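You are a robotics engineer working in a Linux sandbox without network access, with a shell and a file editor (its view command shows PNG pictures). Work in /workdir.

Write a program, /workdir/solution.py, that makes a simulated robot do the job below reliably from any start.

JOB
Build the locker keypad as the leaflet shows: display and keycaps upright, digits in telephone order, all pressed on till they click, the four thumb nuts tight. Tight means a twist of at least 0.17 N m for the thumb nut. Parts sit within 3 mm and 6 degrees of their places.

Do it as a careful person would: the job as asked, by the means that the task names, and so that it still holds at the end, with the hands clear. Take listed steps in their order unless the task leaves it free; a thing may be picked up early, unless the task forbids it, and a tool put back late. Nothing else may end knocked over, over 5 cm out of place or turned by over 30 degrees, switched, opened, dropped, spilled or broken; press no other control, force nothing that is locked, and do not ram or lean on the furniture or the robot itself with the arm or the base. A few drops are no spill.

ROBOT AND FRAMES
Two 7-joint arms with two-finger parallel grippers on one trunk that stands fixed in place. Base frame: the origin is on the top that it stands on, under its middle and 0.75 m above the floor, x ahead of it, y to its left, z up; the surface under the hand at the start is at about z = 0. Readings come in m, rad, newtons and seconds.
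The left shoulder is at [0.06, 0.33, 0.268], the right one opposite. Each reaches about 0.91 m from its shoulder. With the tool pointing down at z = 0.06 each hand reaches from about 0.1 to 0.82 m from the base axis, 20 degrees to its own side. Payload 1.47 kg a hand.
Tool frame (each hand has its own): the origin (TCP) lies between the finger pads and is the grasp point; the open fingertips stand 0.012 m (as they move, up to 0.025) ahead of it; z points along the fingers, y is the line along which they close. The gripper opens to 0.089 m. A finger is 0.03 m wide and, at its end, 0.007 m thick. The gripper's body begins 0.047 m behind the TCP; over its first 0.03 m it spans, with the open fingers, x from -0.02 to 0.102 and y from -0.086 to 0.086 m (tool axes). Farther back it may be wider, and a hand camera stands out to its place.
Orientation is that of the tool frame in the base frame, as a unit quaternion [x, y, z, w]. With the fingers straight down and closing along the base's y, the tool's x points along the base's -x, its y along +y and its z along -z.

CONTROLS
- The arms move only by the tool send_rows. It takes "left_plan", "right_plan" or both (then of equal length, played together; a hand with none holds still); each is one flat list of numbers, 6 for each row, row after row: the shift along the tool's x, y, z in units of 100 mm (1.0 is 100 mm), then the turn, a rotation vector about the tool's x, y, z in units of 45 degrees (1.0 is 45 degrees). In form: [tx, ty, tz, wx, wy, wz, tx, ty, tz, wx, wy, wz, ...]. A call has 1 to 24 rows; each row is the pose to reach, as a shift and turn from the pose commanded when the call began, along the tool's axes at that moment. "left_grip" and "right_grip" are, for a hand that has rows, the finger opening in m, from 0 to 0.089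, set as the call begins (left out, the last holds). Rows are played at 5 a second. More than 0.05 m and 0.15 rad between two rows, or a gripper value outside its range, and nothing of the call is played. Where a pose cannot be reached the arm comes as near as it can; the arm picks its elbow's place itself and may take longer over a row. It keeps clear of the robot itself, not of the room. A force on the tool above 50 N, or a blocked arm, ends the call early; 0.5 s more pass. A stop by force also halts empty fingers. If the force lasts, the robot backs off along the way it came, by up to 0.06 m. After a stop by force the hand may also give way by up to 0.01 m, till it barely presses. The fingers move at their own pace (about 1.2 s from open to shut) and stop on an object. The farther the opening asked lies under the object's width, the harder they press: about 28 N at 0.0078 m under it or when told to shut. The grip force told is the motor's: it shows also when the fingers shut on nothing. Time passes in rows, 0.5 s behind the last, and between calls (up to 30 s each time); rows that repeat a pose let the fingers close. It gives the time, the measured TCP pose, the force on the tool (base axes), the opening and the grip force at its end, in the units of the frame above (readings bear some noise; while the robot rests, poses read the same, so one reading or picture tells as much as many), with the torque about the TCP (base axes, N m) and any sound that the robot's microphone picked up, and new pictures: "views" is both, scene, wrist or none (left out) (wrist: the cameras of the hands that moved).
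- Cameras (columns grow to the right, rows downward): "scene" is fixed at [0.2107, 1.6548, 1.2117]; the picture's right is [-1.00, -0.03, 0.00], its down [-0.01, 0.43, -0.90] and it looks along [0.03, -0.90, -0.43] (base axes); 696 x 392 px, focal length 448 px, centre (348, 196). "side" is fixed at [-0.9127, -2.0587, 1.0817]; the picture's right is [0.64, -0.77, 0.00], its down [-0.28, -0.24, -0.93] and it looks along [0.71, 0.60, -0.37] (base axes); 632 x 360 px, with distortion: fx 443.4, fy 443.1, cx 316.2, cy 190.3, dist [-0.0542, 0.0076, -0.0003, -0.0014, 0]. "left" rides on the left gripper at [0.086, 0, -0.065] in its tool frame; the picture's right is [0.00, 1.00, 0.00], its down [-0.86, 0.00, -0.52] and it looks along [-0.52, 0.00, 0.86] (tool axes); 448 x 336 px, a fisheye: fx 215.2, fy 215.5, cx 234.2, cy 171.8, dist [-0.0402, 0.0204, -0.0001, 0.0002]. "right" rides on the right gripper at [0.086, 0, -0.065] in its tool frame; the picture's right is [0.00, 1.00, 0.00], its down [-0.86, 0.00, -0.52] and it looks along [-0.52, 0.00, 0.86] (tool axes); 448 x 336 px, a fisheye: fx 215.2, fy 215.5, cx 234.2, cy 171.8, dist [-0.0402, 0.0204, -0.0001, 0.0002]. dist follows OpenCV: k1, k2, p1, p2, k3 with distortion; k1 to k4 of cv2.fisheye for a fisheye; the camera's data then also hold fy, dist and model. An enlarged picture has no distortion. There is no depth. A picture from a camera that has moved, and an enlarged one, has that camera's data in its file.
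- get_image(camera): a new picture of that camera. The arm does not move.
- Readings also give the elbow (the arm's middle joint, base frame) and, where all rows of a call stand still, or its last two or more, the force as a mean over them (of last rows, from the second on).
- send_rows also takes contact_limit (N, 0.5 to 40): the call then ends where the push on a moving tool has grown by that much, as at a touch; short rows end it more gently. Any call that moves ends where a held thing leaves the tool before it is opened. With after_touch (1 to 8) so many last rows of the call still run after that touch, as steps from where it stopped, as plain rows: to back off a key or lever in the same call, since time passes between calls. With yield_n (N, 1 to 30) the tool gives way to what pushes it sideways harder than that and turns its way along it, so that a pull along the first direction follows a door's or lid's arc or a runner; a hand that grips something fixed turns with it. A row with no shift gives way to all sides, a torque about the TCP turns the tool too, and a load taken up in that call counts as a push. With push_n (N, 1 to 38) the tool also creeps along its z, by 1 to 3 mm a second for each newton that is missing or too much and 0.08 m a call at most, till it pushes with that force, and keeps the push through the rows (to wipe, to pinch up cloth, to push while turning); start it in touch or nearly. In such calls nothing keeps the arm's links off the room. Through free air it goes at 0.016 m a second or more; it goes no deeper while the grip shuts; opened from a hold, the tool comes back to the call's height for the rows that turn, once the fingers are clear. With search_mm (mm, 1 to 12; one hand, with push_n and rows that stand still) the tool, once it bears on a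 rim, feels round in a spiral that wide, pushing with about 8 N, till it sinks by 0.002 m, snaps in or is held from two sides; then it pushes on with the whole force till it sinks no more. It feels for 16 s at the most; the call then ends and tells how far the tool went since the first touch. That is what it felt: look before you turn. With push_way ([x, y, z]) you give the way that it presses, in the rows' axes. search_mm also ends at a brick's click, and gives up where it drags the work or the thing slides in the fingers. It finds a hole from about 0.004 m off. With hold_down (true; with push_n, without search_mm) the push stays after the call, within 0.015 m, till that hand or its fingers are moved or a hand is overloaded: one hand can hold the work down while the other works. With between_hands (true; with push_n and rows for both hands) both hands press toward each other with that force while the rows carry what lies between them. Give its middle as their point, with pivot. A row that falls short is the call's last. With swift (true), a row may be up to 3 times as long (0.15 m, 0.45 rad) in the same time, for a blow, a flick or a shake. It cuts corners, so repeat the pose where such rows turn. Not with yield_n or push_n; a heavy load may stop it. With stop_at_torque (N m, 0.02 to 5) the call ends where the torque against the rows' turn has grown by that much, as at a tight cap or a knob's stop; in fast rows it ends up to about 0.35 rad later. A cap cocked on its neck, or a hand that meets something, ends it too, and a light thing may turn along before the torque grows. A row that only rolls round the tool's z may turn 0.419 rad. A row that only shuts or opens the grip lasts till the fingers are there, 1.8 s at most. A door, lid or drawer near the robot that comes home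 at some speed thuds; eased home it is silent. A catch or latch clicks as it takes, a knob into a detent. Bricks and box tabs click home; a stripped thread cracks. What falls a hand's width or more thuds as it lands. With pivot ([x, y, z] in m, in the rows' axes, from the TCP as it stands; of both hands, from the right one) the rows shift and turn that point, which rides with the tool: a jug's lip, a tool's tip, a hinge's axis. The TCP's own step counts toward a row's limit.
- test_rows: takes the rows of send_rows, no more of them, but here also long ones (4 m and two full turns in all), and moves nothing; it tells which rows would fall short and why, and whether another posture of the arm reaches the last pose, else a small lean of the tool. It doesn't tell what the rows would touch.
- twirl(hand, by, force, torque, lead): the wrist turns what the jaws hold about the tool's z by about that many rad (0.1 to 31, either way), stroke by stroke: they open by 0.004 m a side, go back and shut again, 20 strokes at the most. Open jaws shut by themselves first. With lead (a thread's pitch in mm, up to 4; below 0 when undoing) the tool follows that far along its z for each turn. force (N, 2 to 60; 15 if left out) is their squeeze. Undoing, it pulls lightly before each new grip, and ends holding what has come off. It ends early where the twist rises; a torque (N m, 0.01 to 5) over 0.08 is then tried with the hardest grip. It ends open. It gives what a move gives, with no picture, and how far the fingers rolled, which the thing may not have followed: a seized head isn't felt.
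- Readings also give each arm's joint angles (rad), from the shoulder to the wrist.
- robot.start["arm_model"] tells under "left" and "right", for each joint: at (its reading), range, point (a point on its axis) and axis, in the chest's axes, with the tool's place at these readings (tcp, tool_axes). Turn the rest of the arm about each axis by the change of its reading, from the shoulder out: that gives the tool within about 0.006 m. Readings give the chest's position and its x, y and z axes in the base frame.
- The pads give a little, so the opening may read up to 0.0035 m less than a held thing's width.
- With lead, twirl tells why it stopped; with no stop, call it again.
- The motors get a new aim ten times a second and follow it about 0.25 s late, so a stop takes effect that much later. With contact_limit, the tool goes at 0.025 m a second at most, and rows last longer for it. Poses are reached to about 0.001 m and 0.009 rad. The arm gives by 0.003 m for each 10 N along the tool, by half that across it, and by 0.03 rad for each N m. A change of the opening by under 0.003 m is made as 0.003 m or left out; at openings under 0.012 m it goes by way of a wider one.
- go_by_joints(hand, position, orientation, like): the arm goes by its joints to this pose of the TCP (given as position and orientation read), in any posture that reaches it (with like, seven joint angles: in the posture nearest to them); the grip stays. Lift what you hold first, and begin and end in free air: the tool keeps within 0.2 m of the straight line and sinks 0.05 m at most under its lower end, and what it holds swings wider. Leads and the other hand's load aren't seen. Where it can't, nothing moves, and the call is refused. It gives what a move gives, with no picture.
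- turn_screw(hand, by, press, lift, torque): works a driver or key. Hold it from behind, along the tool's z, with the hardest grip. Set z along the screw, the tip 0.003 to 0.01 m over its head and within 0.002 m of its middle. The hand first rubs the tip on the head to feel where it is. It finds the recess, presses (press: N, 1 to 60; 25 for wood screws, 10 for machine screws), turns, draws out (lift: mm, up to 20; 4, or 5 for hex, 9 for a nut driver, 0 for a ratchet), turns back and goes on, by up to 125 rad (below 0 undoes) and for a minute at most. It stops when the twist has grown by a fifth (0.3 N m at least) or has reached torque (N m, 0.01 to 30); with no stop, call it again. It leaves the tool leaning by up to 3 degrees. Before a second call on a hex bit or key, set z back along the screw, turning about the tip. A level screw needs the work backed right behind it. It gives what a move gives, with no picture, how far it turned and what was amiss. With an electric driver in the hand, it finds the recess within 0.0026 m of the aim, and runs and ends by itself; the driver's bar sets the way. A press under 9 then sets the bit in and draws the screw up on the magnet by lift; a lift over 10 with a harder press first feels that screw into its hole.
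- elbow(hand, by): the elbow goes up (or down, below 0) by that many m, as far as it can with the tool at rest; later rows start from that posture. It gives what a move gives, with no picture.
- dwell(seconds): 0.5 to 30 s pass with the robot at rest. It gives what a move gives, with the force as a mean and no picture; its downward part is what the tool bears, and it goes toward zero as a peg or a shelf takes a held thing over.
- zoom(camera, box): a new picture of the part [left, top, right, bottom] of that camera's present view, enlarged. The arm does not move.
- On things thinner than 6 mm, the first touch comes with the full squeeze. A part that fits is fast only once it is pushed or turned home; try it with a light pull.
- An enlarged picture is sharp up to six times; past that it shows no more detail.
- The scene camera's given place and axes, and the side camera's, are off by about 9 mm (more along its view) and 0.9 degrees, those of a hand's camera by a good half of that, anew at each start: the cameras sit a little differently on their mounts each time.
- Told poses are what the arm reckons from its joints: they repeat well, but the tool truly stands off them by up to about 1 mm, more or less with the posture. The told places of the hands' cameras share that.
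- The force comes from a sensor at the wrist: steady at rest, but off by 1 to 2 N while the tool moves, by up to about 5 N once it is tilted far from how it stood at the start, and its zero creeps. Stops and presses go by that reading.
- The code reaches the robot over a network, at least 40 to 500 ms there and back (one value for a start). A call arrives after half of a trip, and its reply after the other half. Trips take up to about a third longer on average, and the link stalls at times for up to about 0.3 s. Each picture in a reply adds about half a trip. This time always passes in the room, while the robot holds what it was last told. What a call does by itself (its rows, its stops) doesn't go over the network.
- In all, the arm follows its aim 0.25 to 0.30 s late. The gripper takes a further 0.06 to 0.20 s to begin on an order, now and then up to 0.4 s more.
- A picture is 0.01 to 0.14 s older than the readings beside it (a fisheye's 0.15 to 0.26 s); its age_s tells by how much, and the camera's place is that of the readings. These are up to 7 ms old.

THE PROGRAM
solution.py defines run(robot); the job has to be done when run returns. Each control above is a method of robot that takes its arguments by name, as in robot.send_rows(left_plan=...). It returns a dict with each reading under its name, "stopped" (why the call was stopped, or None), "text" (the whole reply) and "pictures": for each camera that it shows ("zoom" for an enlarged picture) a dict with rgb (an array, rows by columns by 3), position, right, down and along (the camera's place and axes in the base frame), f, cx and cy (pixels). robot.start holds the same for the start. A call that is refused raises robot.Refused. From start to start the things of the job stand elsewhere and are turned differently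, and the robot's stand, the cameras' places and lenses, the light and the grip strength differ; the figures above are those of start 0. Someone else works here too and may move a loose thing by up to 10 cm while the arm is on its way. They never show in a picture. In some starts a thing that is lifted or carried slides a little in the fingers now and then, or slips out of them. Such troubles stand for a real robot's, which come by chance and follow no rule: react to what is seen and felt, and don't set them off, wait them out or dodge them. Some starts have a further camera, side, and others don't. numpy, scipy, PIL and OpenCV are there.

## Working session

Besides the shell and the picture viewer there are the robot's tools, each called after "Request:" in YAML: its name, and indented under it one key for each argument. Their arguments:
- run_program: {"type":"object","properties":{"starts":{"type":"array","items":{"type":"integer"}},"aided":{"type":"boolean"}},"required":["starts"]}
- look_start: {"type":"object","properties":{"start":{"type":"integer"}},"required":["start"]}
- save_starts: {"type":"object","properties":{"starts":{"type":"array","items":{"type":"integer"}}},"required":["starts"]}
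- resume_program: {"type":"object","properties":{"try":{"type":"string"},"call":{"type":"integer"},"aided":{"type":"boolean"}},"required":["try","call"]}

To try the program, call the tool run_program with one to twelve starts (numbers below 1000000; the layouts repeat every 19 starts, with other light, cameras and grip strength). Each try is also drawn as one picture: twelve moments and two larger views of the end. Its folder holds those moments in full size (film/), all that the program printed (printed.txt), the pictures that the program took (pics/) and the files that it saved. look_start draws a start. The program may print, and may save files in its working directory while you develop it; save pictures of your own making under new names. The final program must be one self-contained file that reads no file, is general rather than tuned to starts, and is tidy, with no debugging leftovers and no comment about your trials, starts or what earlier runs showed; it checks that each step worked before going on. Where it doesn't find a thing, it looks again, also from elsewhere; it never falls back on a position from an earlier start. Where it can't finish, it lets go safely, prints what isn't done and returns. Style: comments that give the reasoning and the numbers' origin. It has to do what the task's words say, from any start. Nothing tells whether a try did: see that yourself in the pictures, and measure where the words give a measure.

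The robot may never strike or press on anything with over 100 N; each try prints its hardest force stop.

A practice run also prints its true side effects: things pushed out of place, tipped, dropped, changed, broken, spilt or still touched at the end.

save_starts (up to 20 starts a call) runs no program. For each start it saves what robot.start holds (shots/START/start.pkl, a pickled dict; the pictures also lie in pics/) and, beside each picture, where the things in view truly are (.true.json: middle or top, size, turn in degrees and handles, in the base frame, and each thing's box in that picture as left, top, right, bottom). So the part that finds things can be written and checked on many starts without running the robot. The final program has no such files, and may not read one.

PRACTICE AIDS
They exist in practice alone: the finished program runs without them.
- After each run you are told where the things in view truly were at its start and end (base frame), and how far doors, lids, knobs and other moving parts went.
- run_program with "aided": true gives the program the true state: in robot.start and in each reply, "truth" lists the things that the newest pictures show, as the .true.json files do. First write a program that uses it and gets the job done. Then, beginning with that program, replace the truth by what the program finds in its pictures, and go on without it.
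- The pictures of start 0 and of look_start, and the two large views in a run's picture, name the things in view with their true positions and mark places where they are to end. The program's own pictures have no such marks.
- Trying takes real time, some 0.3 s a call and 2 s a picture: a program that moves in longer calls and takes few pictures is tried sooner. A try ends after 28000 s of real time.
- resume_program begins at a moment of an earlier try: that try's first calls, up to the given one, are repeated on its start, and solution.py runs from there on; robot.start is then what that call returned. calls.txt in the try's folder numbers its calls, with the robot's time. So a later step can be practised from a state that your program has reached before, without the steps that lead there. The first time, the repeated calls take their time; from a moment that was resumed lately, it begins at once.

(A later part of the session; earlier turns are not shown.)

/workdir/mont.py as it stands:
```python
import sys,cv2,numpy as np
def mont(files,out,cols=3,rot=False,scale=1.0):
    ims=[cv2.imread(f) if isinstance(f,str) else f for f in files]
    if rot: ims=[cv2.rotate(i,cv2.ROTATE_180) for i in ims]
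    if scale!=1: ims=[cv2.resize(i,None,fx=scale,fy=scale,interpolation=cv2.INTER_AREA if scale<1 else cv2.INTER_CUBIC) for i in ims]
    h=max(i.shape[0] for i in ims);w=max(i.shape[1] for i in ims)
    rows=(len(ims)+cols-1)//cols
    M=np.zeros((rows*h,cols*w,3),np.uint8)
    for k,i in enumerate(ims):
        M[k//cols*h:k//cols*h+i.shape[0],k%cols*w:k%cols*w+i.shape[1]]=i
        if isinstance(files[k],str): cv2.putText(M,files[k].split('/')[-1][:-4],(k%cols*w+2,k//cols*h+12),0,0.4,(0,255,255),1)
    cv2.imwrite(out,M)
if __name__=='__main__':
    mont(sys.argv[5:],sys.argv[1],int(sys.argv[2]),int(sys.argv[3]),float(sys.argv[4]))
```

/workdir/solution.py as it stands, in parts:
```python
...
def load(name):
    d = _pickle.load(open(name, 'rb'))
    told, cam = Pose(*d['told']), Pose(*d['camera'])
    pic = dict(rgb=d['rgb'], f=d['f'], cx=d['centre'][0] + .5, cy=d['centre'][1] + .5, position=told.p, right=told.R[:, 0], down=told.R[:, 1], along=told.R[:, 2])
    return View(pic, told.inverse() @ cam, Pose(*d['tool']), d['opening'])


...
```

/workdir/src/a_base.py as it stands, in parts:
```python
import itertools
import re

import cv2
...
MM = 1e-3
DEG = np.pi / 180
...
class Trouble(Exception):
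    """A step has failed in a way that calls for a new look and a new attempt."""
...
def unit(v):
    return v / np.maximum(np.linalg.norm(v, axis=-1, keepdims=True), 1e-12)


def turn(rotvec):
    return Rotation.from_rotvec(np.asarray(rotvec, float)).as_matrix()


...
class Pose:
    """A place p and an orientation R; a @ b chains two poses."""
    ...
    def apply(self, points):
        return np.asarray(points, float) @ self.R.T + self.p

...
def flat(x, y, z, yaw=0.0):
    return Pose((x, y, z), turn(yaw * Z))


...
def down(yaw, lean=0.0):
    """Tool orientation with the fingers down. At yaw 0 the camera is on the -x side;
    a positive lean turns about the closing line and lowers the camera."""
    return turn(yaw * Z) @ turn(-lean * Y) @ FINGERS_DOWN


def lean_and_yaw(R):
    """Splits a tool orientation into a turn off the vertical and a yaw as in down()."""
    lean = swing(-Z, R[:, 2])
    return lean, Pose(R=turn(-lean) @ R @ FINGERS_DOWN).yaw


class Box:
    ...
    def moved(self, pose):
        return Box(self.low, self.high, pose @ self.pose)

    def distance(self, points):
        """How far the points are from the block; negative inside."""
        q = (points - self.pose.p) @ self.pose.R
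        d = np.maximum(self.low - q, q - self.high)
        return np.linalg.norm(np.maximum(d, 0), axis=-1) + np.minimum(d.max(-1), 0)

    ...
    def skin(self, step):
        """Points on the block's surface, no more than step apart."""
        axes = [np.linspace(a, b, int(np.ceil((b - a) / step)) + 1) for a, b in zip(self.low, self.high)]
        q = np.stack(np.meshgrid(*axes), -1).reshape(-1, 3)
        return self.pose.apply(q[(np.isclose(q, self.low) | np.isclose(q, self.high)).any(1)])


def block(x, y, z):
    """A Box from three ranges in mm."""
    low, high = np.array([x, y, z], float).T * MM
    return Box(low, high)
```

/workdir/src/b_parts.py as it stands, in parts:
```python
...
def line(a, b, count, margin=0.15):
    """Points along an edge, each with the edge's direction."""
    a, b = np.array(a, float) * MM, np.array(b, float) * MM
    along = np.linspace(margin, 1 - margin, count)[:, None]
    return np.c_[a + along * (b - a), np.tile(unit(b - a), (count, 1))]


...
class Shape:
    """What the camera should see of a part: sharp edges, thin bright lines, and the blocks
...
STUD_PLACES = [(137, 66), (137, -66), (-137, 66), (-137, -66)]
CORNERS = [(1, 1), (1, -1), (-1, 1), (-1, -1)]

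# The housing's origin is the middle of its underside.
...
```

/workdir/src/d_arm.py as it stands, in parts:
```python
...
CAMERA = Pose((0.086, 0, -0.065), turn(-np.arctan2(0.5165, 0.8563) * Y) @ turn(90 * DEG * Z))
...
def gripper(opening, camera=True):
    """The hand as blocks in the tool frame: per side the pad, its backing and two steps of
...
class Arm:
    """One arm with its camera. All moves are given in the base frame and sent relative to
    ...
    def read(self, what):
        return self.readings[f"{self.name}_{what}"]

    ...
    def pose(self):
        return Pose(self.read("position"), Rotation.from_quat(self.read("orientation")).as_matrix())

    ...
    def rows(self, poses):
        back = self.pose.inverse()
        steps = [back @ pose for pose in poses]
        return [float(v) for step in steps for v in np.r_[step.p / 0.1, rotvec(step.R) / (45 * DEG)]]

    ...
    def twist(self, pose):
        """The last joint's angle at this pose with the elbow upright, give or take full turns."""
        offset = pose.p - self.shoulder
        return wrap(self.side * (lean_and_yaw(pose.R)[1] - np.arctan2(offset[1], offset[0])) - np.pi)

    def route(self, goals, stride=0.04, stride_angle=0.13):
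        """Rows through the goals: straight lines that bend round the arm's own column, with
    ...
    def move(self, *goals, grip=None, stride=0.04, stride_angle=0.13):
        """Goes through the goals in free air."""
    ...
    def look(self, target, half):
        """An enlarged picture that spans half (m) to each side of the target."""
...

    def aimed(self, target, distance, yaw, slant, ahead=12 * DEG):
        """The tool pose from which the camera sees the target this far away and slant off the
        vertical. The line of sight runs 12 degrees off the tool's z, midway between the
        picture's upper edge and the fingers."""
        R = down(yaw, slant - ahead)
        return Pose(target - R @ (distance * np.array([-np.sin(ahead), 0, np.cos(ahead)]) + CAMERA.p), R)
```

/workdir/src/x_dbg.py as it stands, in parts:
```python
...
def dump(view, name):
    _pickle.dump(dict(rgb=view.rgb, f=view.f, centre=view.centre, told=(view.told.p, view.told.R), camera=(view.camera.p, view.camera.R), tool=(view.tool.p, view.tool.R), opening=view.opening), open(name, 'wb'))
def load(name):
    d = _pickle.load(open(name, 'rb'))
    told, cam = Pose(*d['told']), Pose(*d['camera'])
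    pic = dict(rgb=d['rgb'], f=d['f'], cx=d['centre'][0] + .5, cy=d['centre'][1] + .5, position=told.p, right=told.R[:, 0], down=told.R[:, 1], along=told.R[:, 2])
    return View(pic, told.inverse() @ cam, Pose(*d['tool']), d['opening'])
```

View /workdir/v/m.png

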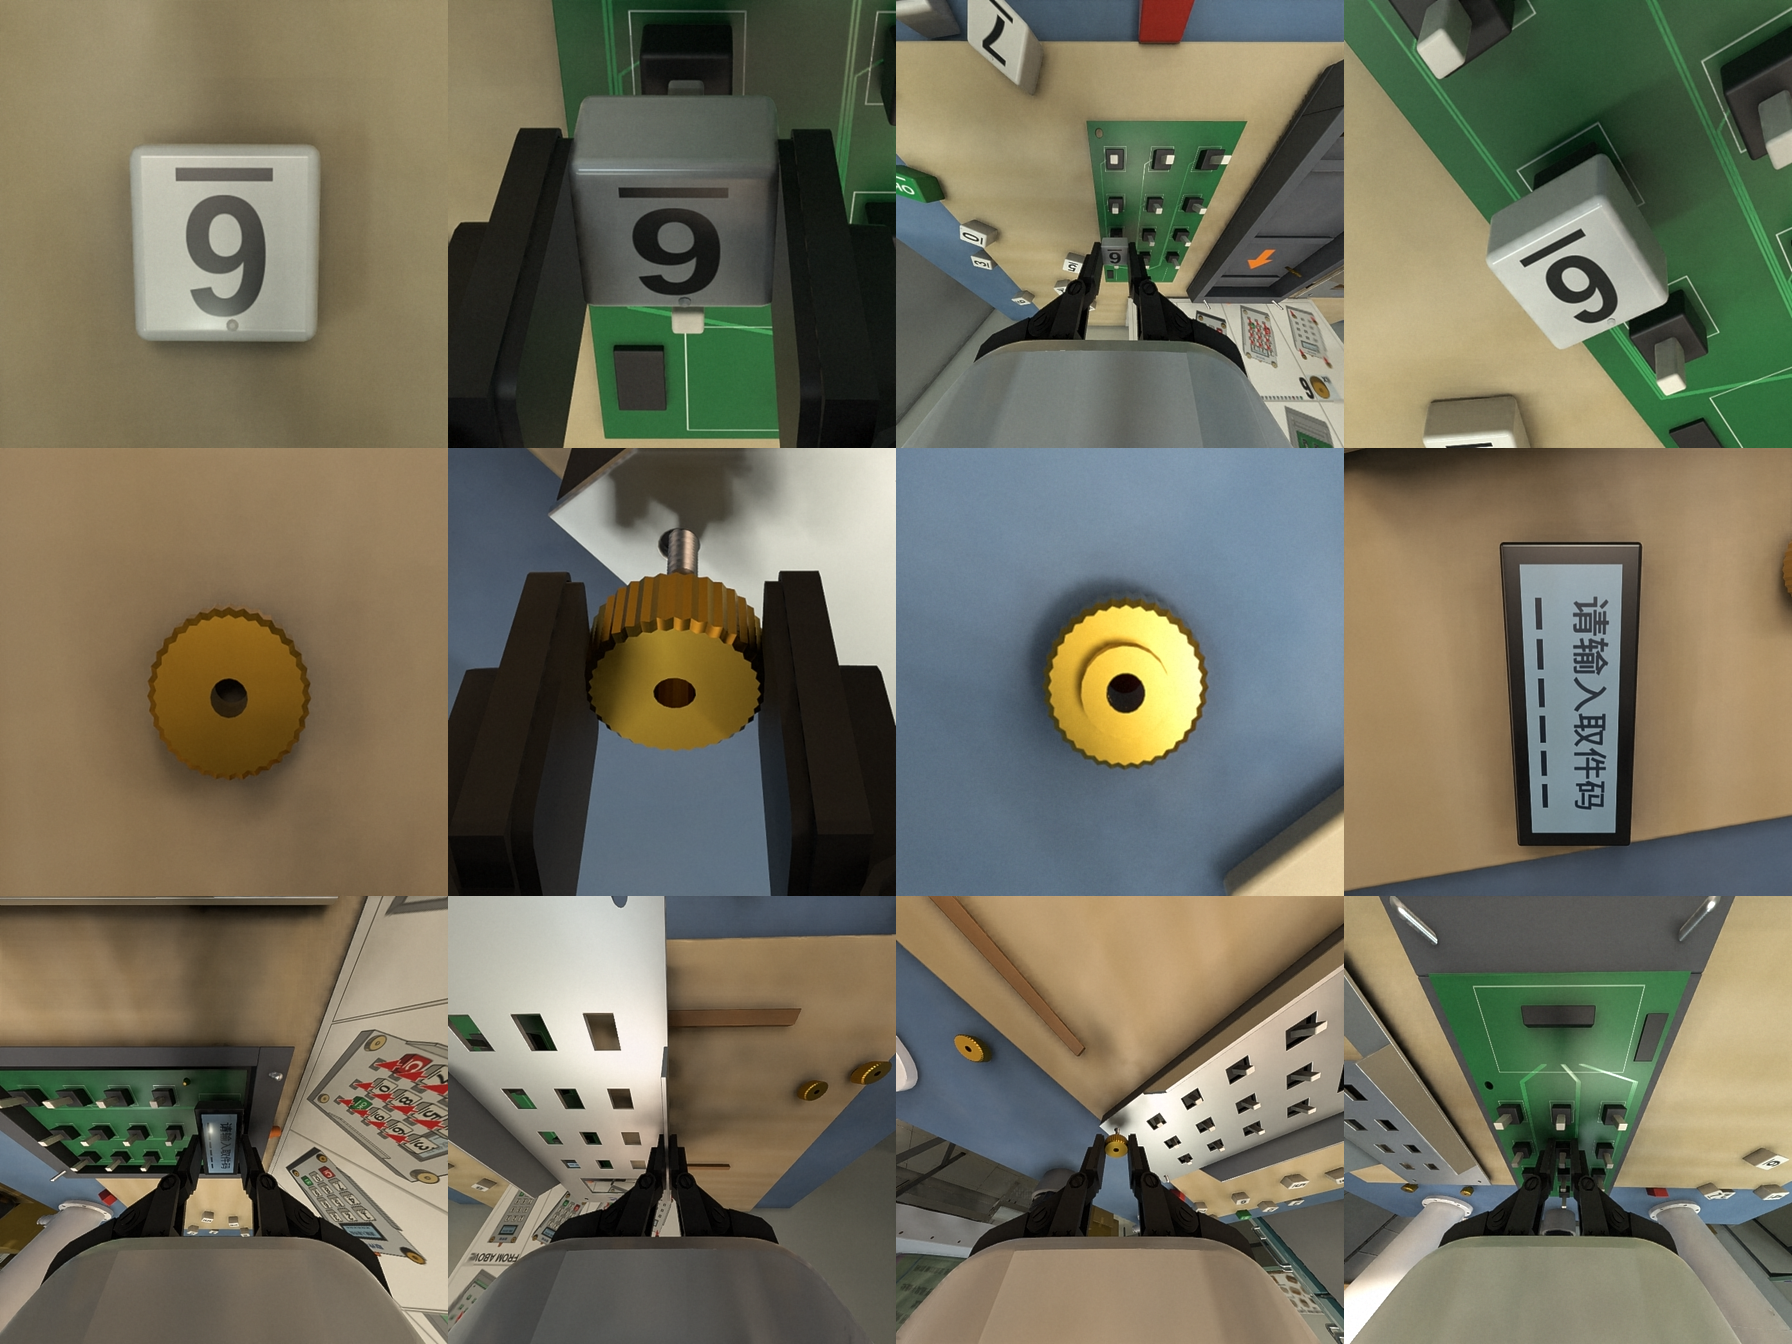

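View /workdir/v/m2.png

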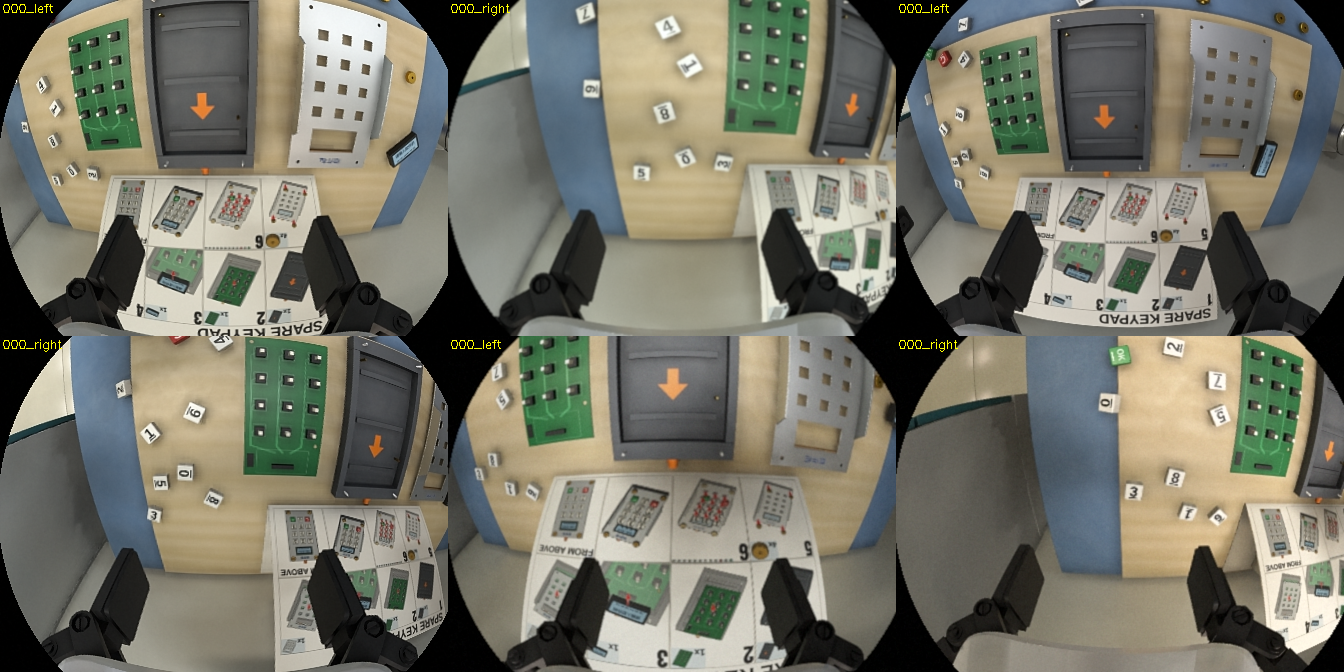

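```bash
cd /workdir; grep -l test_rows runs/*/solution.py; for d in $(grep -l test_rows runs/*/solution.py | xargs -n1 dirname); do echo == $d; grep -n -B3 -A8 test_rows $d/solution.py | tail -40; head -c 2500 $d/printed.txt; done 2>&1 | head -150; python3 - <<'E'
import pickle
s=pickle.load(open('/workdir/shots/7/start.pkl','rb'))
print([k for k in s]); print(s['arm_model']['right'])
E
```

```text
runs/006_start7/solution.py
runs/007_start7/solution.py
runs/008_start7/solution.py
== runs/006_start7
65-    for P in ([0.175,0.354],[0.16,0.33],[0.162,0.41],[0.162,0.221],[0.16,0.5],[0.2,0.33],[0.23,0.33]):
66-        for yaw in (90,135,180,225,270):
67-            t=time.time()
68:            o=robot.test_rows(left_plan=rows(L,[([.3,P[1],.15],down(d(yaw))),(P+[0.1],down(d(yaw))),(P+[0.027],down(d(yaw)))]))
69-            print(P,yaw,round(time.time()-t,2),o['text'])
70-    print(o)
t: 4.5
left_position: [0.35, 0.3302, 0.2498]
left_orientation: [0.966, -0.259, 0.0, 0.003]
left_wrist_force: [0.1, -0.2, 0.0]
left_moment: [0.04, 0.03, 0.0]
left_opening: 0.0888
left_grip_force: 0.0
left_joint angles: [0.033, -0.649, -0.033, 2.546, -0.014, 1.244, -0.511]
left_elbow: [-0.0752, 0.3359, 0.533]
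right_position: [0.4001, -0.3385, 0.3009]
right_orientation: [-0.001, 1.0, 0.001, -0.001]
right_wrist_force: [0.1, 0.1, 0.0]
right_moment: [-0.01, 0.01, -0.01]
right_opening: 0.0888
right_grip_force: 0.0
right_joint angles: [1.15, -0.819, -0.822, 2.241, -0.564, 1.536, -2.606]
right_elbow: [0.0179, -0.519, 0.4941]
left joints allow a turn about the tool's z of: [3.84, -4.887]
chest position: [-0.0, 0.0001, 0.268]
chest axes: [[1.0, 0.0, 0.0], [0.0, 1.0, 0.0], [0.0, 0.0, 1.0]]
head pan, tilt: [-0.155, 1.058]
[0.175, 0.354] 90 1.31 left hand would fall short: row 2, 3 (row 2: the arm would meet the robot's body; short by 0.041 m and 0.0 rad; no clear posture reaches the last pose from here)
[0.175, 0.354] 135 0.6 left hand would fall short: row 2, 3 (row 2: joint 2, 4 at its end (1 is at the shoulder); short by 0.019 m and 0.0 rad; no clear posture reaches the last pose from here)
[0.175, 0.354] 180 0.6 left hand would fall short: row 2, 3 (row 2: joint 2, 4 at its end (1 is at the shoulder); short by 0.019 m and 0.0 rad; no clear posture reaches the last pose from here; it does with the tool turned by [-0.192, 0.192, 0.0] rad about the base axes)
[0.175, 0.354] 225 0.77 left hand would fall short: row 2, 3 (row 2: joint 2, 4 at its end (1 is at the shoulder); short by 0.019 m and 0.0 rad; no clear posture reaches the last pose from here; it does with the tool turned by [0.192, 0.192, 0.0] rad about the base axes)
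[0.175, 0.354] 270 0.99 left hand would fall short: row 2, 3 (row 2: the arm would meet the robot's body; short by 0.049 m and 0.0 rad; no clear posture reaches the last pose from here)
[0.16, 0.33] 90 0.75 left hand would fall short: row 2, 3 (row 2: the arm would meet the robot's body; short by 0.061 m and 0.0 rad; no clear posture reaches the last pose from here)
[0.16, 0.33] 135 0.6 left hand would fall short: row 2, 3 (row 2: joint 2, 4 at its end (1 is at the shoulder); short by 0.033 m and 0.0 rad; no clear posture reaches the last pose from here)
[0.16, 0.33] 180 0.64 left hand would fall short: row 2, 3 (row 2: joint 2, 4 at its end (1 is at the shoulder); short by 0.033 m and 0.0 rad; no clear posture reaches the last pose from here; it== runs/007_start7
66-    for P in ([0.175,0.354],[0.16,0.33],[0.162,0.41],[0.162,0.221],[0.16,0.5],[0.2,0.33],[0.16,0.55]):
67-        for yaw in (45,0,-45,-90,-135,-180,-225,-270):
68-            t=time.time()
69:            o=robot.test_rows(right_plan=rows(R,[([.3,0.2,.15],down(d(yaw/2-45))),([.3,P[1],.15],down(d(yaw))),(P+[0.1],down(d(yaw))),(P+[0.027],down(d(yaw)))]))
70-            print(P,yaw,round(time.time()-t,2),o['text'])
71-    o=R.go([0.3,0.354,0.15],down(d(-180)))
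72-    o=R.go([0.175,0.354,0.08],down(d(-180)))
73-    print(o['text'])
74-    robot.get_image(camera='scene');robot.get_image(camera='side');robot.get_image(camera='right')
t: 9.9
left_position: [0.1498, 0.7988, 0.2988]
left_orientation: [0.996, -0.088, 0.002, 0.0]
left_wrist_force: [0.2, -0.2, -0.1]
left_moment: [0.03, 0.03, 0.0]
left_opening: 0.0888
left_grip_force: 0.0
left_joint angles: [-0.325, -0.014, -1.052, 1.845, -0.009, 1.304, -1.552]
left_elbow: [0.0661, 0.3801, 0.561]
right_position: [0.3506, 0.1002, 0.1996]
right_orientation: [0.708, 0.706, -0.002, 0.0]
right_wrist_force: [0.7, 0.3, 0.1]
right_moment: [-0.05, 0.09, 0.0]
right_opening: 0.0888
right_grip_force: 0.0
right_joint angles: [1.304, 0.202, -0.353, 1.887, 0.082, 1.07, -0.649]
right_elbow: [0.1059, -0.2311, 0.545]
right joints allow a turn about the tool's z of: [4.189, -2.443]
chest position: [-0.0, 0.0001, 0.268]
chest axes: [[1.0, 0.0, 0.0], [0.0, 1.0, 0.0], [0.0, 0.0, 1.0]]
head pan, tilt: [-0.155, 1.058]
[0.175, 0.354] 45 1.2 right hand would fall short: row 2, 3, 4 (row 2: the arm is stretched; short by 0.013 m and 0.087 rad; no clear posture reaches the last pose from here; it does with the tool turned by [0.367, 0.367, 0.0] rad about the base axes)
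[0.175, 0.354] 0 0.88 right hand would fall short: row 2, 3, 4 (row 2: the arm is stretched; short by 0.014 m and 0.07 rad; no clear posture reaches the last pose from here)
[0.175, 0.354] -45 0.91 right hand would fall short: row 2, 3, 4 (row 2: the arm is stretched; short by 0.014 m and 0.035 rad; no clear posture reaches the last pose from here)
[0.175, 0.354] -90 0.98 right hand would fall short: row 2, 3, 4 (row 2: the arm is stretched; short by 0.014 m and 0.0 rad; no clear posture reaches the last pose from here)
[0.175, 0.354] -135 0.9 right hand would fall short: row 2, 3, 4 (row 2: the arm is stretched; short by 0.014 m and 0.035 rad; no clear posture reaches the last pose from here; it does with the tool turned by [0.192, 0.192, 0.0] rad about the base axes)
[0.175, 0.354] -180 0.9 right hand would fall short: row 2, 3, 4 (row 2: the arm is stretched; short by 0.014 m and 0.07 rad; no clear posture reaches the last pose from here; it does with the tool turned by [0.192, 0.192, 0.0] rad about the base axes)
[0.175, 0.354] -225 1.15 right hand would fall short: row 2, 3, 4 (row 2: the arm is stretched; short by 0.013 m and 0.087 rad; no clear posture reaches the last pose from here)
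[0.175, 0.354] -270 1.36 right hand would fall short: row 2, 3, 4 (row 2: the arm is stretched; short by 0.014 m and 0.14 rad; no clear posture reaches the last pose from here)
[0.16, 0.33] 45 1.11 right hand would fa== runs/008_start7
82-            s=''
83-            for th in ((15,22,30) if sg>0 else (30,45,60)):
84-                Rt=down(d(yaw),sg*d(th));p=np.array(P+[0.027])
85:                o=robot.test_rows(left_plan=rows(L,[([.36,P[1],.2],down(d(yaw))),(p-Rt[:,2]*0.08+[0.05,0,0.05],Rt),(p+[0,0,0.06],Rt),(p,Rt)]))
86-                t=o['text'];m=re.search(r'short: row ([\d, ]+) \(row \d: (.*?); short by ([\d.]+) m and ([\d.]+)',t)
87-                s+=' | %d %s'%(th,'OK' if not m else (m.group(1)+' '+m.group(2).replace('the arm would meet ','').replace(' at its end (1 is at the shoulder)','')+' '+m.group(3)+' '+m.group(4)+(' OTHER' if 'another' in t else '')))
88-            print(P,yaw,s)
t: 11.2
left_position: [0.35, 0.25, 0.2501]
left_orientation: [-0.707, 0.707, 0.002, -0.001]
left_wrist_force: [0.2, 0.1, 0.1]
left_mean force: [0.23, -0.01, 0.15]
left_moment: [-0.02, 0.03, 0.0]
left_opening: 0.0361
left_grip_force: 0.0
left_joint angles: [0.302, -0.602, -0.026, 2.515, -0.017, 1.232, -1.285]
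left_elbow: [-0.057, 0.368, 0.539]
right_position: [0.3502, -0.0797, 0.4003]
right_orientation: [0.501, 0.501, 0.498, -0.499]
right_wrist_force: [0.8, 0.2, -0.3]
right_mean force: [0.89, 0.36, -0.1]
right_moment: [0.08, -0.05, 0.05]
right_opening: 0.0888
right_grip_force: 0.1
right_joint angles: [1.501, -1.41, -1.035, 2.77, 0.459, 0.391, -1.466]
right_elbow: [0.085, -0.6172, 0.341]
right joints allow a turn about the tool's z of: [5.061, -2.618]
chest position: [-0.0, 0.0001, 0.268]
chest axes: [[1.0, 0.0, 0.0], [0.0, 1.0, 0.0], [0.0, 0.0, 1.0]]
head pan, tilt: [-0.155, 1.058]
[0.175, 0.33] 135  | 15 3, 4 the robot's body 0.006 0.0 OTHER | 22 3, 4 the robot's body 0.005 0.0 OTHER | 30 3, 4 the robot's body 0.007 0.0 OTHER
[0.175, 0.33] 157  | 15 OK | 22 OK | 30 4 the robot's body 0.053 0.0 OTHER
[0.175, 0.33] 180  | 15 OK | 22 OK | 30 OK
[0.175, 0.33] 202  | 15 OK | 22 OK | 30 4 the robot's body 0.052 0.0 OTHER
[0.175, 0.33] 225  | 15 3, 4 the robot's body 0.01 0.0 OTHER | 22 3, 4 the robot's body 0.005 0.0 OTHER | 30 3, 4 the robot's body 0.007 0.0 OTHER
[0.162, 0.41] 135  | 15 3, 4 the robot's body 0.018 0.0 | 22 3, 4 the robot's body 0.012 0.0 | 30 3, 4 the robot's body 0.007 0.0
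[0.162, 0.41] 157  | 15 4 the robot's body 0.021 0.0 | 22 OK | 30 OK
[0.162, 0.41] 180  | 15 OK | 22 OK | 30 OK
[0.162, 0.41] 202  | 15 OK | 22 OK | 30 OK
[0.162, 0.41] 225  | 15 OK | 22 OK | 30 OK
[0.162, 0.25] 135  | 15 OK | 22 OK | 30 OK
[0.162, 0.25] 157  | 15 OK | 22 OK | 30 OK
[0.162, 0.25] 180  | 15 OK | 22 OK | 30 OK
[0.162, 0.25] 202  | 15 4 the robot's body 0.02 0.0 | 22 OK | 30 OK
[0.162, 0.25] 225  | 15 3, 4 the robot's body 0.012 0.0 | 22 3, 4 the robot's body 0.011 0.0 | 30 3, 4 the robot's body 0.004 0.0
[0.2, 0.33] 135  | 15 OK | 22 OK | 30 OK
[0.2, 0.33] 157  | 15 OK | 22 OK | 30 OK
[0.2, 0.33] 180  | 15 OK | 22 OK | 30 OK
[0.2, 0.33] 202  | 15 OK | 22 OK | 30 OK
[0.2, 0.33] 225  | 15 OK | 22 OK | 30 OK
[0.175, 0.33] 45  | 30 3, 4 the robot's body 0.007 0.0 OTHER | 45 3, 4 the robot's body 0.009 0.0 OTHER | 60 3, 4 the robot's body 0.007 0.0 OTHER
[0.175, 0.33] 22  | 30 3, 4 the robot's body 0.007 0.0 | 45 3, 4 the robot's body 0.005 0.0 OTHER | 60 3, 4 th['stopped', 'text', 't', 'left_position', 'left_orientation', 'left_wrist_force', 'left_moment', 'left_opening', 'left_grip_force', 'left_joint angles', 'left_elbow', 'right_position', 'right_orientation', 'right_wrist_force', 'right_moment', 'right_opening', 'right_grip_force', 'right_joint angles', 'right_elbow', 'chest position', 'chest axes', 'head pan, tilt', 'pictures', 'arm_model']
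{'at': [1.14965, -0.81821, -0.82205, 2.24048, -0.56304, 1.53676, -2.60578], 'range': [[-3.05433, 3.05433], [-2.02458, 2.05949], [-3.05433, 3.05433], [-0.05236, 3.15905], [-3.05433, 3.05433], [-1.65806, 3.10669], [-3.05433, 3.05433]], 'point': [[0.06, -0.33, 0.0], [0.06, -0.33, 0.0], [-0.0274, -0.5252, 0.2003], [0.0177, -0.5186, 0.2264], [0.3349, -0.3779, 0.2799], [0.3349, -0.3779, 0.2799], [0.4, -0.3389, 0.1829]], 'axis': [[0.0, 0.0, 1.0], [-0.9126, 0.4088, 0.0], [-0.2984, -0.6662, 0.6835], [-0.4165, 0.7352, 0.5347], [0.8585, 0.5116, -0.0347], [-0.5119, 0.8591, 0.0015], [-0.0014, 0.001, -1.0]], 'slides': [False, False, False, False, False, False, False], 'tcp': [0.3998, -0.3387, 0.0331], 'tool_axes': [[-1.0, -0.0015, 0.0014], [-0.0015, 1.0, 0.001], [-0.0014, 0.001, -1.0]]}
```

```bash
cd /workdir; df -h . | tail -1; du -sh runs; free -g | head -2; tail -c 1200 runs/006_start7/printed.txt; cat runs/022_start2/pics/025_zoom.json; ls -la runs/022_start2/pics/025_zoom.png; grep -h -o "right hand[^(]*\$" runs/007_start7/printed.txt | sort | uniq -c | head
```

```text
/dev/vda        252G  1.8G   80G   3% /
302M	runs
               total        used        free      shared  buff/cache   available
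Mem:               3           0           3           0           0           3
0, 'foot_top_z': [0.0, 0.015]}, {'name': 'one keycap', 'centre': [0.489, -0.361, 0.02], 'size': [0.028, 0.028, 0.017], 'yaw': -79.0, 'tilt': 0, 'foot_top_z': [0.012, 0.029]}, {'name': 'two keycap', 'centre': [0.179, -0.377, 0.008], 'size': [0.028, 0.028, 0.017], 'yaw': 95.0, 'tilt': 0, 'foot_top_z': [0.0, 0.017]}, {'name': 'three keycap', 'centre': [0.422, -0.489, 0.008], 'size': [0.028, 0.028, 0.017], 'yaw': 154.0, 'tilt': 0, 'foot_top_z': [0.0, 0.017]}, {'name': 'four keycap', 'centre': [0.207, -0.44, 0.02], 'size': [0.028, 0.028, 0.017], 'yaw': -169.0, 'tilt': 0, 'foot_top_z': [0.012, 0.029]}, {'name': 'five keycap', 'centre': [0.414, -0.325, 0.02], 'size': [0.028, 0.028, 0.017], 'yaw': -113.0, 'tilt': 0, 'foot_top_z': [0.012, 0.029]}, {'name': 'six keycap', 'centre': [0.307, -0.335, 0.02], 'size': [0.028, 0.028, 0.017], 'yaw': 162.0, 'tilt': 0, 'foot_top_z': [0.012, 0.029]}, {'name': 'seven keycap', 'centre': [0.207, -0.32, 0.02], 'size': [0.028, 0.028, 0.017], 'yaw': -127.0, 'tilt': 0, 'foot_top_z': [0.012, 0.029]}, {'name': 'eight keycap', 'centre': [0.566, -0.325, 0.02], 'size': [0.028, 0.028, 0.017], 'yaw': -151.0, 'tilt': 0, 'foot_top_z': [0.012, 0.029]}], 'pictures': {}}
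{"position": [0.3603, 0.119, 0.3186], "right": [-0.0019, 1.0, 0.0011], "down": [0.8565, 0.001, 0.5163], "along": [0.5163, 0.0018, -0.8565], "f": 722.7, "cx": 224.7, "cy": 483.9, "age_s": 0.215}-rw-r--r-- 1 agent agent 177432 Jan  1  1970 runs/022_start2/pics/025_zoom.png
```

```bash
cd /workdir; mkdir -p old; cp -r src old/src_0745; cp exp.py old/exp_nuts.py
python3 - <<'E'
import re
s=open('src/b_parts.py').read()
s=s.replace('CORNERS = [(1, 1), (1, -1), (-1, 1), (-1, -1)]\n','')
s+='''
# The mat's origin is the middle of its near upper edge. The leaflet leans back on it by 31 degrees.
MAT = Shape(
    "mat",
    [line((0, -460, z), (0, 460, z), 60, 0.02) for z in (0, -12)]
    + [line((0, y, z), (400, y, z), 25, 0.03) for y in (-460, 460) for z in (0, -12)],
    [block((0, 600), (-460, 460), (-12, 0)),
     block((0, 150), (-212, 212), (0, 330)).moved(Pose((0.329, 0, 0), turn(31.2 * DEG * Y)))])
'''
open('src/b_parts.py','w').write(s)
s=open('src/d_arm.py').read()
a=s.index('    def aimed(')
s=s[:a].rstrip()+'\n'
open('src/d_arm.py','w').write(s)
E
cat > src/e_bench.py <<'E'


# ---------------------------------------------------------------- moving among the things

@functools.cache
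def hand_points(opening_mm):
    """Points on the hand, each with the room it needs: the fingers' shape is known to
    1 mm, the rest only roughly."""
    solids = gripper(opening_mm * MM)
    skins = [(solid.skin(5 * MM), 0) if solid.high[2] > 0 else (solid.skin(16 * MM), 4 * MM) for solid in solids]
    return np.vstack([np.c_[skin, np.full(len(skin), room)] for skin, room in skins])


def clearance(poses, points, solids):
    """The least room that points (tool frame, as in hand_points) keep from the solids."""
    places = np.vstack([pose.apply(points[:, :3]) for pose in poses])
    room = np.tile(points[:, 3], len(poses))
    low, high = places.min(0) - 0.03, places.max(0) + 0.03
    least = 0.03
    for solid in solids:
        corners = solid.corners()
        if (corners.max(0) > low).all() and (corners.min(0) < high).all():
            near = places[:, 2] < corners[:, 2].max() + 0.03
            least = (solid.distance(places[near]) - room[near]).min(initial=least)
    return least
E
cat > src/x_data.py <<'E'


class Spy:
    """dev only: keeps the truth of every reply"""
    def __init__(self, robot):
        self.r = robot; self.start = robot.start; self.Refused = robot.Refused; self.truth = {}; self.note(robot.start)
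    def note(self, reply):
        t = reply.get('truth') or []
        for th in (t['things'] if isinstance(t, dict) else t):
            self.truth[(th['name'], tuple(round(v, 2) for v in th['centre']) if 'nut' in th['name'] else 0)] = th
    def __getattr__(self, k):
        f = getattr(self.r, k)
        def g(**a):
            r = f(**a); self.note(r); return r
        return g
E
python3 - <<'E'
s=open('/workdir/src/a_base.py').read()
s=s.replace('import itertools\nimport re\n','import functools\nimport itertools\n')
s=s.replace('''    def distance(self, points):''','''    def corners(self):
        return self.pose.apply(list(itertools.product(*zip(self.low, self.high))))

    def distance(self, points):''')
open('/workdir/src/a_base.py','w').write(s)
s=open('/workdir/src/x_dbg.py').read()
s=s.replace("dict(rgb=view.rgb,","dict(rgb=cv2.imencode('.png', view.rgb)[1],").replace("    told, cam = Pose","    if d['rgb'].ndim < 3: d['rgb'] = cv2.imdecode(d['rgb'], 1)\n    told, cam = Pose")
open('/workdir/src/x_dbg.py','w').write(s)
E
cat > exp.py <<'E'

import json, time
def aimed(target, distance, R, ahead, side):
    d = unit(np.array([-np.tan(ahead), np.tan(side), 1]))
    return Pose(target - R @ (distance * d + CAMERA.p), R)
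def reaches(arm, goals):
    poses = arm.route(goals)
    keep = sorted(set(np.linspace(0, len(poses) - 1, min(len(poses), 8)).round().astype(int)))
    r = arm.robot.test_rows(**{arm.name + '_plan': arm.rows([poses[k] for k in keep])})
    if 'short' in r['text']: print('   ', r['text'][:200])
    return 'short' not in r['text']
def wrist(arm, pose):
    return np.linalg.norm((pose.apply([0, 0, -0.247]) - arm.shoulder)[:2])
def plan(arm, goal, solids):
    here = arm.pose; pts = hand_points(40)
    for lift in (0, 0.03, 0.06, 0.1):
        h = max(here.p[2], goal.p[2]) + lift
        above = [Pose((*p.p[:2], h), p.R) for p in (here, goal)]
        inward = [Pose((np.clip(p.p[0], 0.3, 0.42), p.p[1], h), p.R) for p in (here, goal)]
        for via in ([], above, [above[0], *inward, above[1]]):
            poses = arm.route([*via, goal])
            if clearance(poses, pts, solids) > 0.01 and min(wrist(arm, p) for p in poses) > 0.165:
                return [*via, goal]
def go(arm, goal, solids):
    p = plan(arm, goal, solids)
    if p is None: raise Trouble('no way')
    arm.move(*p)
def run(robot):
    robot = Spy(robot); t0 = time.time()
    readings = dict(robot.start)
    L, R = Arm(robot, 'left', readings), Arm(robot, 'right', readings)
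    def park(a): a.move(Pose((0.21, a.side * 0.59, 0.28), down(a.side * 150 * DEG)), grip=0.04)
    def thing(n): return [t for t in robot.truth.values() if n in t['name']]
    n = [0]; meta = []
    def shot(arm, target, half, tag, **k):
        v = arm.look(np.array(target), half); n[0] += 1
        name = 'v%03d_%s_%s.pkl' % (n[0], arm.name, tag); dump(v, name); meta.append(dict(name=name, target=list(map(float, target)), **k))
    park(R)
    for arm, other in ((L, R), (R, L)):
        if arm is R: park(L)
        for y in ((0.06, 0.32, 0.58) if arm is L else (-0.46, -0.2, 0.06)):
            arm.move(aimed(np.array([0.37, y, 0.01]), 0.45, down(arm.side * 90 * DEG, -12 * DEG), 12 * DEG, 0), grip=0.04)
            for x in (0.25, 0.49): shot(arm, [x, y, 0.01], 0.16, 'survey')
        yc = thing('circuit')[0]['centre'][1] + 0.19
        solids = [s.moved(flat(0.202, yc, 0.012)) for s in MAT.solids] + [block((-10, 130), (s * 260, s * 400), (0, 300)) for s in (1, -1)] + [block((200, 540), (yc * 1000 - 130, yc * 1000 + 330), (0, 53))]
        big = np.array([0.37, yc + 0.235, 0.022]) if arm is L else np.array([0.36, yc - 0.19, 0.016])
        for yaw, slant in ((90, 0), (30, 30), (90, 35), (150, 15), (215, 25), (270, 30)):
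            try:
                go(arm, aimed(big, 0.3 if arm is L else 0.27, down(arm.side * yaw * DEG, (slant - 12) * DEG), 12 * DEG, 0), solids)
                shot(arm, big, 0.165 if arm is L else 0.135, 'cal')
            except Trouble as e: print('cal', yaw, e)
        parts = [t for t in robot.truth.values() if max(t['size']) < 0.1 and ('keycap' in t['name']) == (arm is R)]
        parts.sort(key=lambda t: np.arctan2(arm.side * (t['centre'][1] - arm.shoulder[1]), t['centre'][0] - 0.06))
        for t in parts:
            c = np.array(t['centre']); yaw0 = lean_and_yaw(arm.pose.R)[1]; done = False
            options = sorted(((abs(d) + 3 * lean + 1000 * (dist - 0.19), d, lean, dist) for d in range(-180, 180, 20) for lean in (0, 18) for dist in (0.19, 0.23)))
            tests = 0
            for _, d, lean, dist in options:
                Rm = down(yaw0 + d * DEG, lean * DEG)
                goals = [aimed(c, dist, Rm, a * DEG, s * DEG) for a, s in ((10, -21), (10, 21), (32, 0))]
                if clearance(goals, hand_points(40), solids) < 0.013 or not all(0.18 < wrist(arm, g) < 0.68 for g in goals) or max(abs(arm.twist(g)) for g in goals) > 2.9: continue
                p = plan(arm, goals[0], solids)
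                if p is None: continue
                if not all(0.24 < wrist(arm, g) < 0.62 for g in goals):
                    tests += 1
                    if tests > 6: break
                    if not reaches(arm, p + goals[1:]): continue
                try:
                    for k, g in enumerate(goals):
                        arm.move(*(p if k == 0 else [g]))
                        shot(arm, c, 0.065 if 'disp' in t['name'] else 0.042, t['name'].split()[0], truth=t)
                    done = True
                except Trouble as e: print(t['name'], e)
                break
            print(t['name'], c, 'done' if done else 'FAILED', d, lean, dist, tests, readings['t'], round(time.time() - t0), round(time.process_time()))
    json.dump(dict(meta=meta, truth=list(robot.truth.values())), open('meta.json', 'w'))
E
cat > mk.sh <<'E'
#!/bin/bash
cd /workdir; cat src/[a-w]_*.py src/x_*.py ${1:-exp.py} > solution.py; python3 -c "import ast;ast.parse(open('solution.py').read())"
E
./mk.sh; python3 -c "
import solution as s
print(len(s.hand_points(40)))"
```

```text
1488
```

Request:
run_program:
  starts: [5]
  aided: true

```text
start 5: the program crashed; ended at 75 s after 61 calls; force stops 0; side effects: none; picture: runs/027_start5/film.png
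truly, at the start (base frame, m): grey keypad housing middle [0.37, 0.08, 0.032], turned -90.0 degrees; green circuit board middle [0.36, -0.11, 0.025], turned -90.0 degrees; front plate middle [0.37, 0.315, 0.035], turned -90.0 degrees; display middle [0.488, 0.436, 0.021], turned -5.0 degrees; thumb nut middle [0.168, 0.499, 0.008], turned -119.0 degrees; thumb nut middle [0.326, 0.494, 0.02], turned 82.0 degrees; thumb nut middle [0.177, 0.255, 0.012], turned 88.0 degrees; thumb nut middle [0.169, 0.427, 0.008], turned -38.0 degrees; one keycap middle [0.397, -0.335, 0.02], turned 124.0 degrees; two keycap middle [0.311, -0.384, 0.014], turned -173.0 degrees; three keycap middle [0.558, -0.353, 0.02], turned 71.0 degrees; four keycap middle [0.249, -0.215, 0.02], turned -145.0 degrees; five keycap middle [0.489, -0.327, 0.02], turned 0.0 degrees; six keycap middle [0.179, 0.048, 0.008], turned 24.0 degrees; seven keycap middle [0.168, -0.22, 0.008], turned 173.0 degrees; eight keycap middle [0.524, -0.232, 0.02], turned -29.0 degrees
truly, at the end (base frame, m): grey keypad housing middle [0.37, 0.08, 0.032], turned -90.0 degrees; green circuit board middle [0.36, -0.11, 0.025], turned -90.0 degrees; front plate middle [0.37, 0.315, 0.035], turned -90.0 degrees; display middle [0.488, 0.436, 0.021], turned -5.0 degrees; thumb nut middle [0.168, 0.499, 0.008], turned -119.0 degrees; thumb nut middle [0.326, 0.494, 0.02], turned 82.0 degrees; thumb nut middle [0.177, 0.255, 0.012], turned 88.0 degrees; thumb nut middle [0.169, 0.427, 0.008], turned -38.0 degrees; one keycap middle [0.397, -0.335, 0.02], turned 124.0 degrees; two keycap middle [0.311, -0.384, 0.014], turned -173.0 degrees; three keycap middle [0.558, -0.353, 0.02], turned 71.0 degrees; four keycap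 middle [0.249, -0.215, 0.02], turned -145.0 degrees; five keycap middle [0.489, -0.327, 0.02], turned 0.0 degrees; six keycap middle [0.179, 0.048, 0.008], turned 24.0 degrees; seven keycap middle [0.168, -0.22, 0.008], turned 173.0 degrees; eight keycap middle [0.524, -0.232, 0.02], turned -29.0 degrees
thumb nut [0.18 0.26 0.01] done -100 18 0.23 1 40.7 44 1
display [0.49 0.44 0.02] done 0 0 0.19 0 47.6 52 1
thumb nut [0.33 0.49 0.02] done 0 0 0.19 1 54.9 61 1
thumb nut [0.17 0.43 0.01] done 40 18 0.19 1 61.0 68 1
thumb nut [0.17 0.5  0.01] done 0 18 0.19 1 66.9 75 2
Traceback (most recent call last):
  File "solution.py", line 591, in run
    arm.move(aimed(np.array([0.37, y, 0.01]), 0.45, down(arm.side * 90 * DEG, -12 * DEG), 12 * DEG, 0), grip=0.04)
    ~~~~~~~~^^^^^^^^^^^^^^^^^^^^^^^^^^^^^^^^^^^^^^^^^^^^^^^^^^^^^^^^^^^^^^^^^^^^^^^^^^^^^^^^^^^^^^^^^^^^^^^^^^^^^^
  File "solution.py", line 434, in move
    raise Trouble(f"the {self.name} arm was {reply['stopped']}")
<run_path>.Trouble: the right arm was stopped in row 2 (right hand): the arm was blocked; the commanded pose is now the measured one
```

View /workdir/runs/027_start5/film.png

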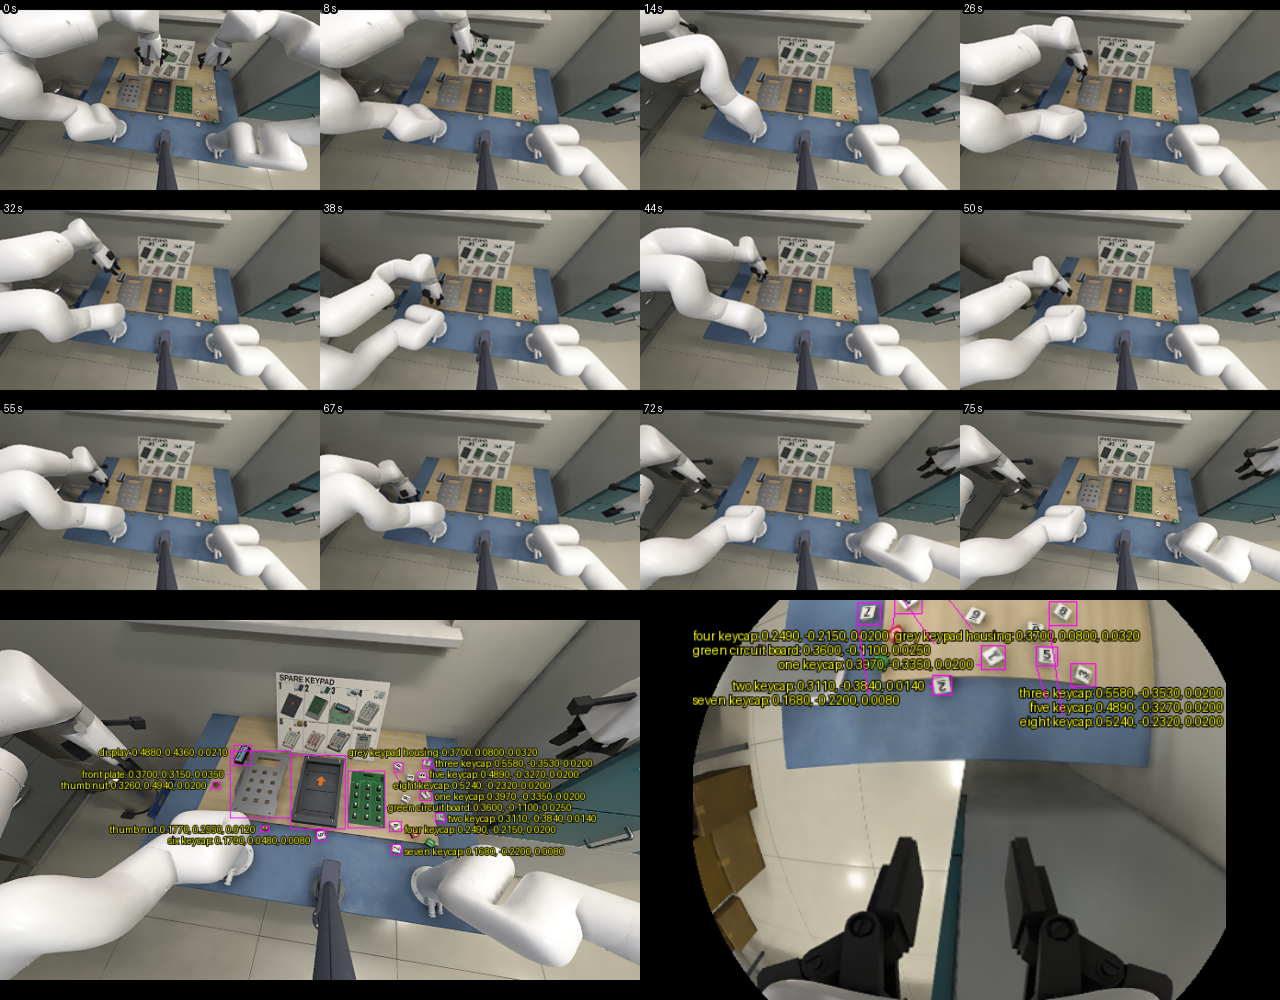

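```bash
cd /workdir; cut -c1-260 runs/027_start5/calls.txt | sed -n '1,6p;52,70p'; ls runs/027_start5/film
```

```text
1 4.9 s send_rows
2 8.4 s send_rows
3 8.5 s zoom
4 8.8 s zoom
5 10.9 s send_rows
6 11.1 s zoom
52 63.5 s zoom
53 65.2 s send_rows
54 65.3 s zoom
55 66.9 s send_rows
56 67.0 s zoom
57 69.8 s send_rows
58 72.5 s send_rows
59 72.6 s zoom
60 73.0 s zoom
61 74.9 s send_rows
00_0s.png
01_8s.png
02_14s.png
03_26s.png
04_32s.png
05_38s.png
06_44s.png
07_50s.png
08_55s.png
09_67s.png
10_72s.png
11_75s.png
```

```bash
cd /workdir; python3 mont.py v/m.png 2 0 2 shots/1/pics/000_right.png shots/14/pics/000_right.png; python3 mont.py v/m2.png 2 0 1.3 shots/1/pics/000_scene.png shots/0/pics/000_side.png runs/027_start5/film/10_72s.png runs/027_start5/film/11_75s.png; cat shots/1/pics/000_right.json; echo; cat shots/14/pics/000_right.json; echo; cat runs/027_start5/pics/060_zoom.json
```

```text
{"position": [0.3535, -0.1469, 0.3364], "right": [-0.001, 1.0, -0.0013], "down": [0.8558, 0.0016, 0.5174], "along": [0.5174, -0.0006, -0.8558], "f": 215.2, "cx": 234.2, "cy": 171.8, "fy": 215.5, "dist": [-0.0402, 0.0204, -0.0001, 0.0002], "model": "fisheye", "age_s": 0.197}
{"position": [0.358, -0.4629, 0.3303], "right": [-0.0035, 1.0, -0.0001], "down": [0.856, 0.003, 0.5168], "along": [0.5168, 0.0017, -0.856], "f": 215.2, "cx": 234.2, "cy": 171.8, "fy": 215.5, "dist": [-0.0402, 0.0204, -0.0001, 0.0002], "model": "fisheye", "age_s": 0.225}cat: runs/027_start5/pics/060_zoom.json: No such file or directory
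```

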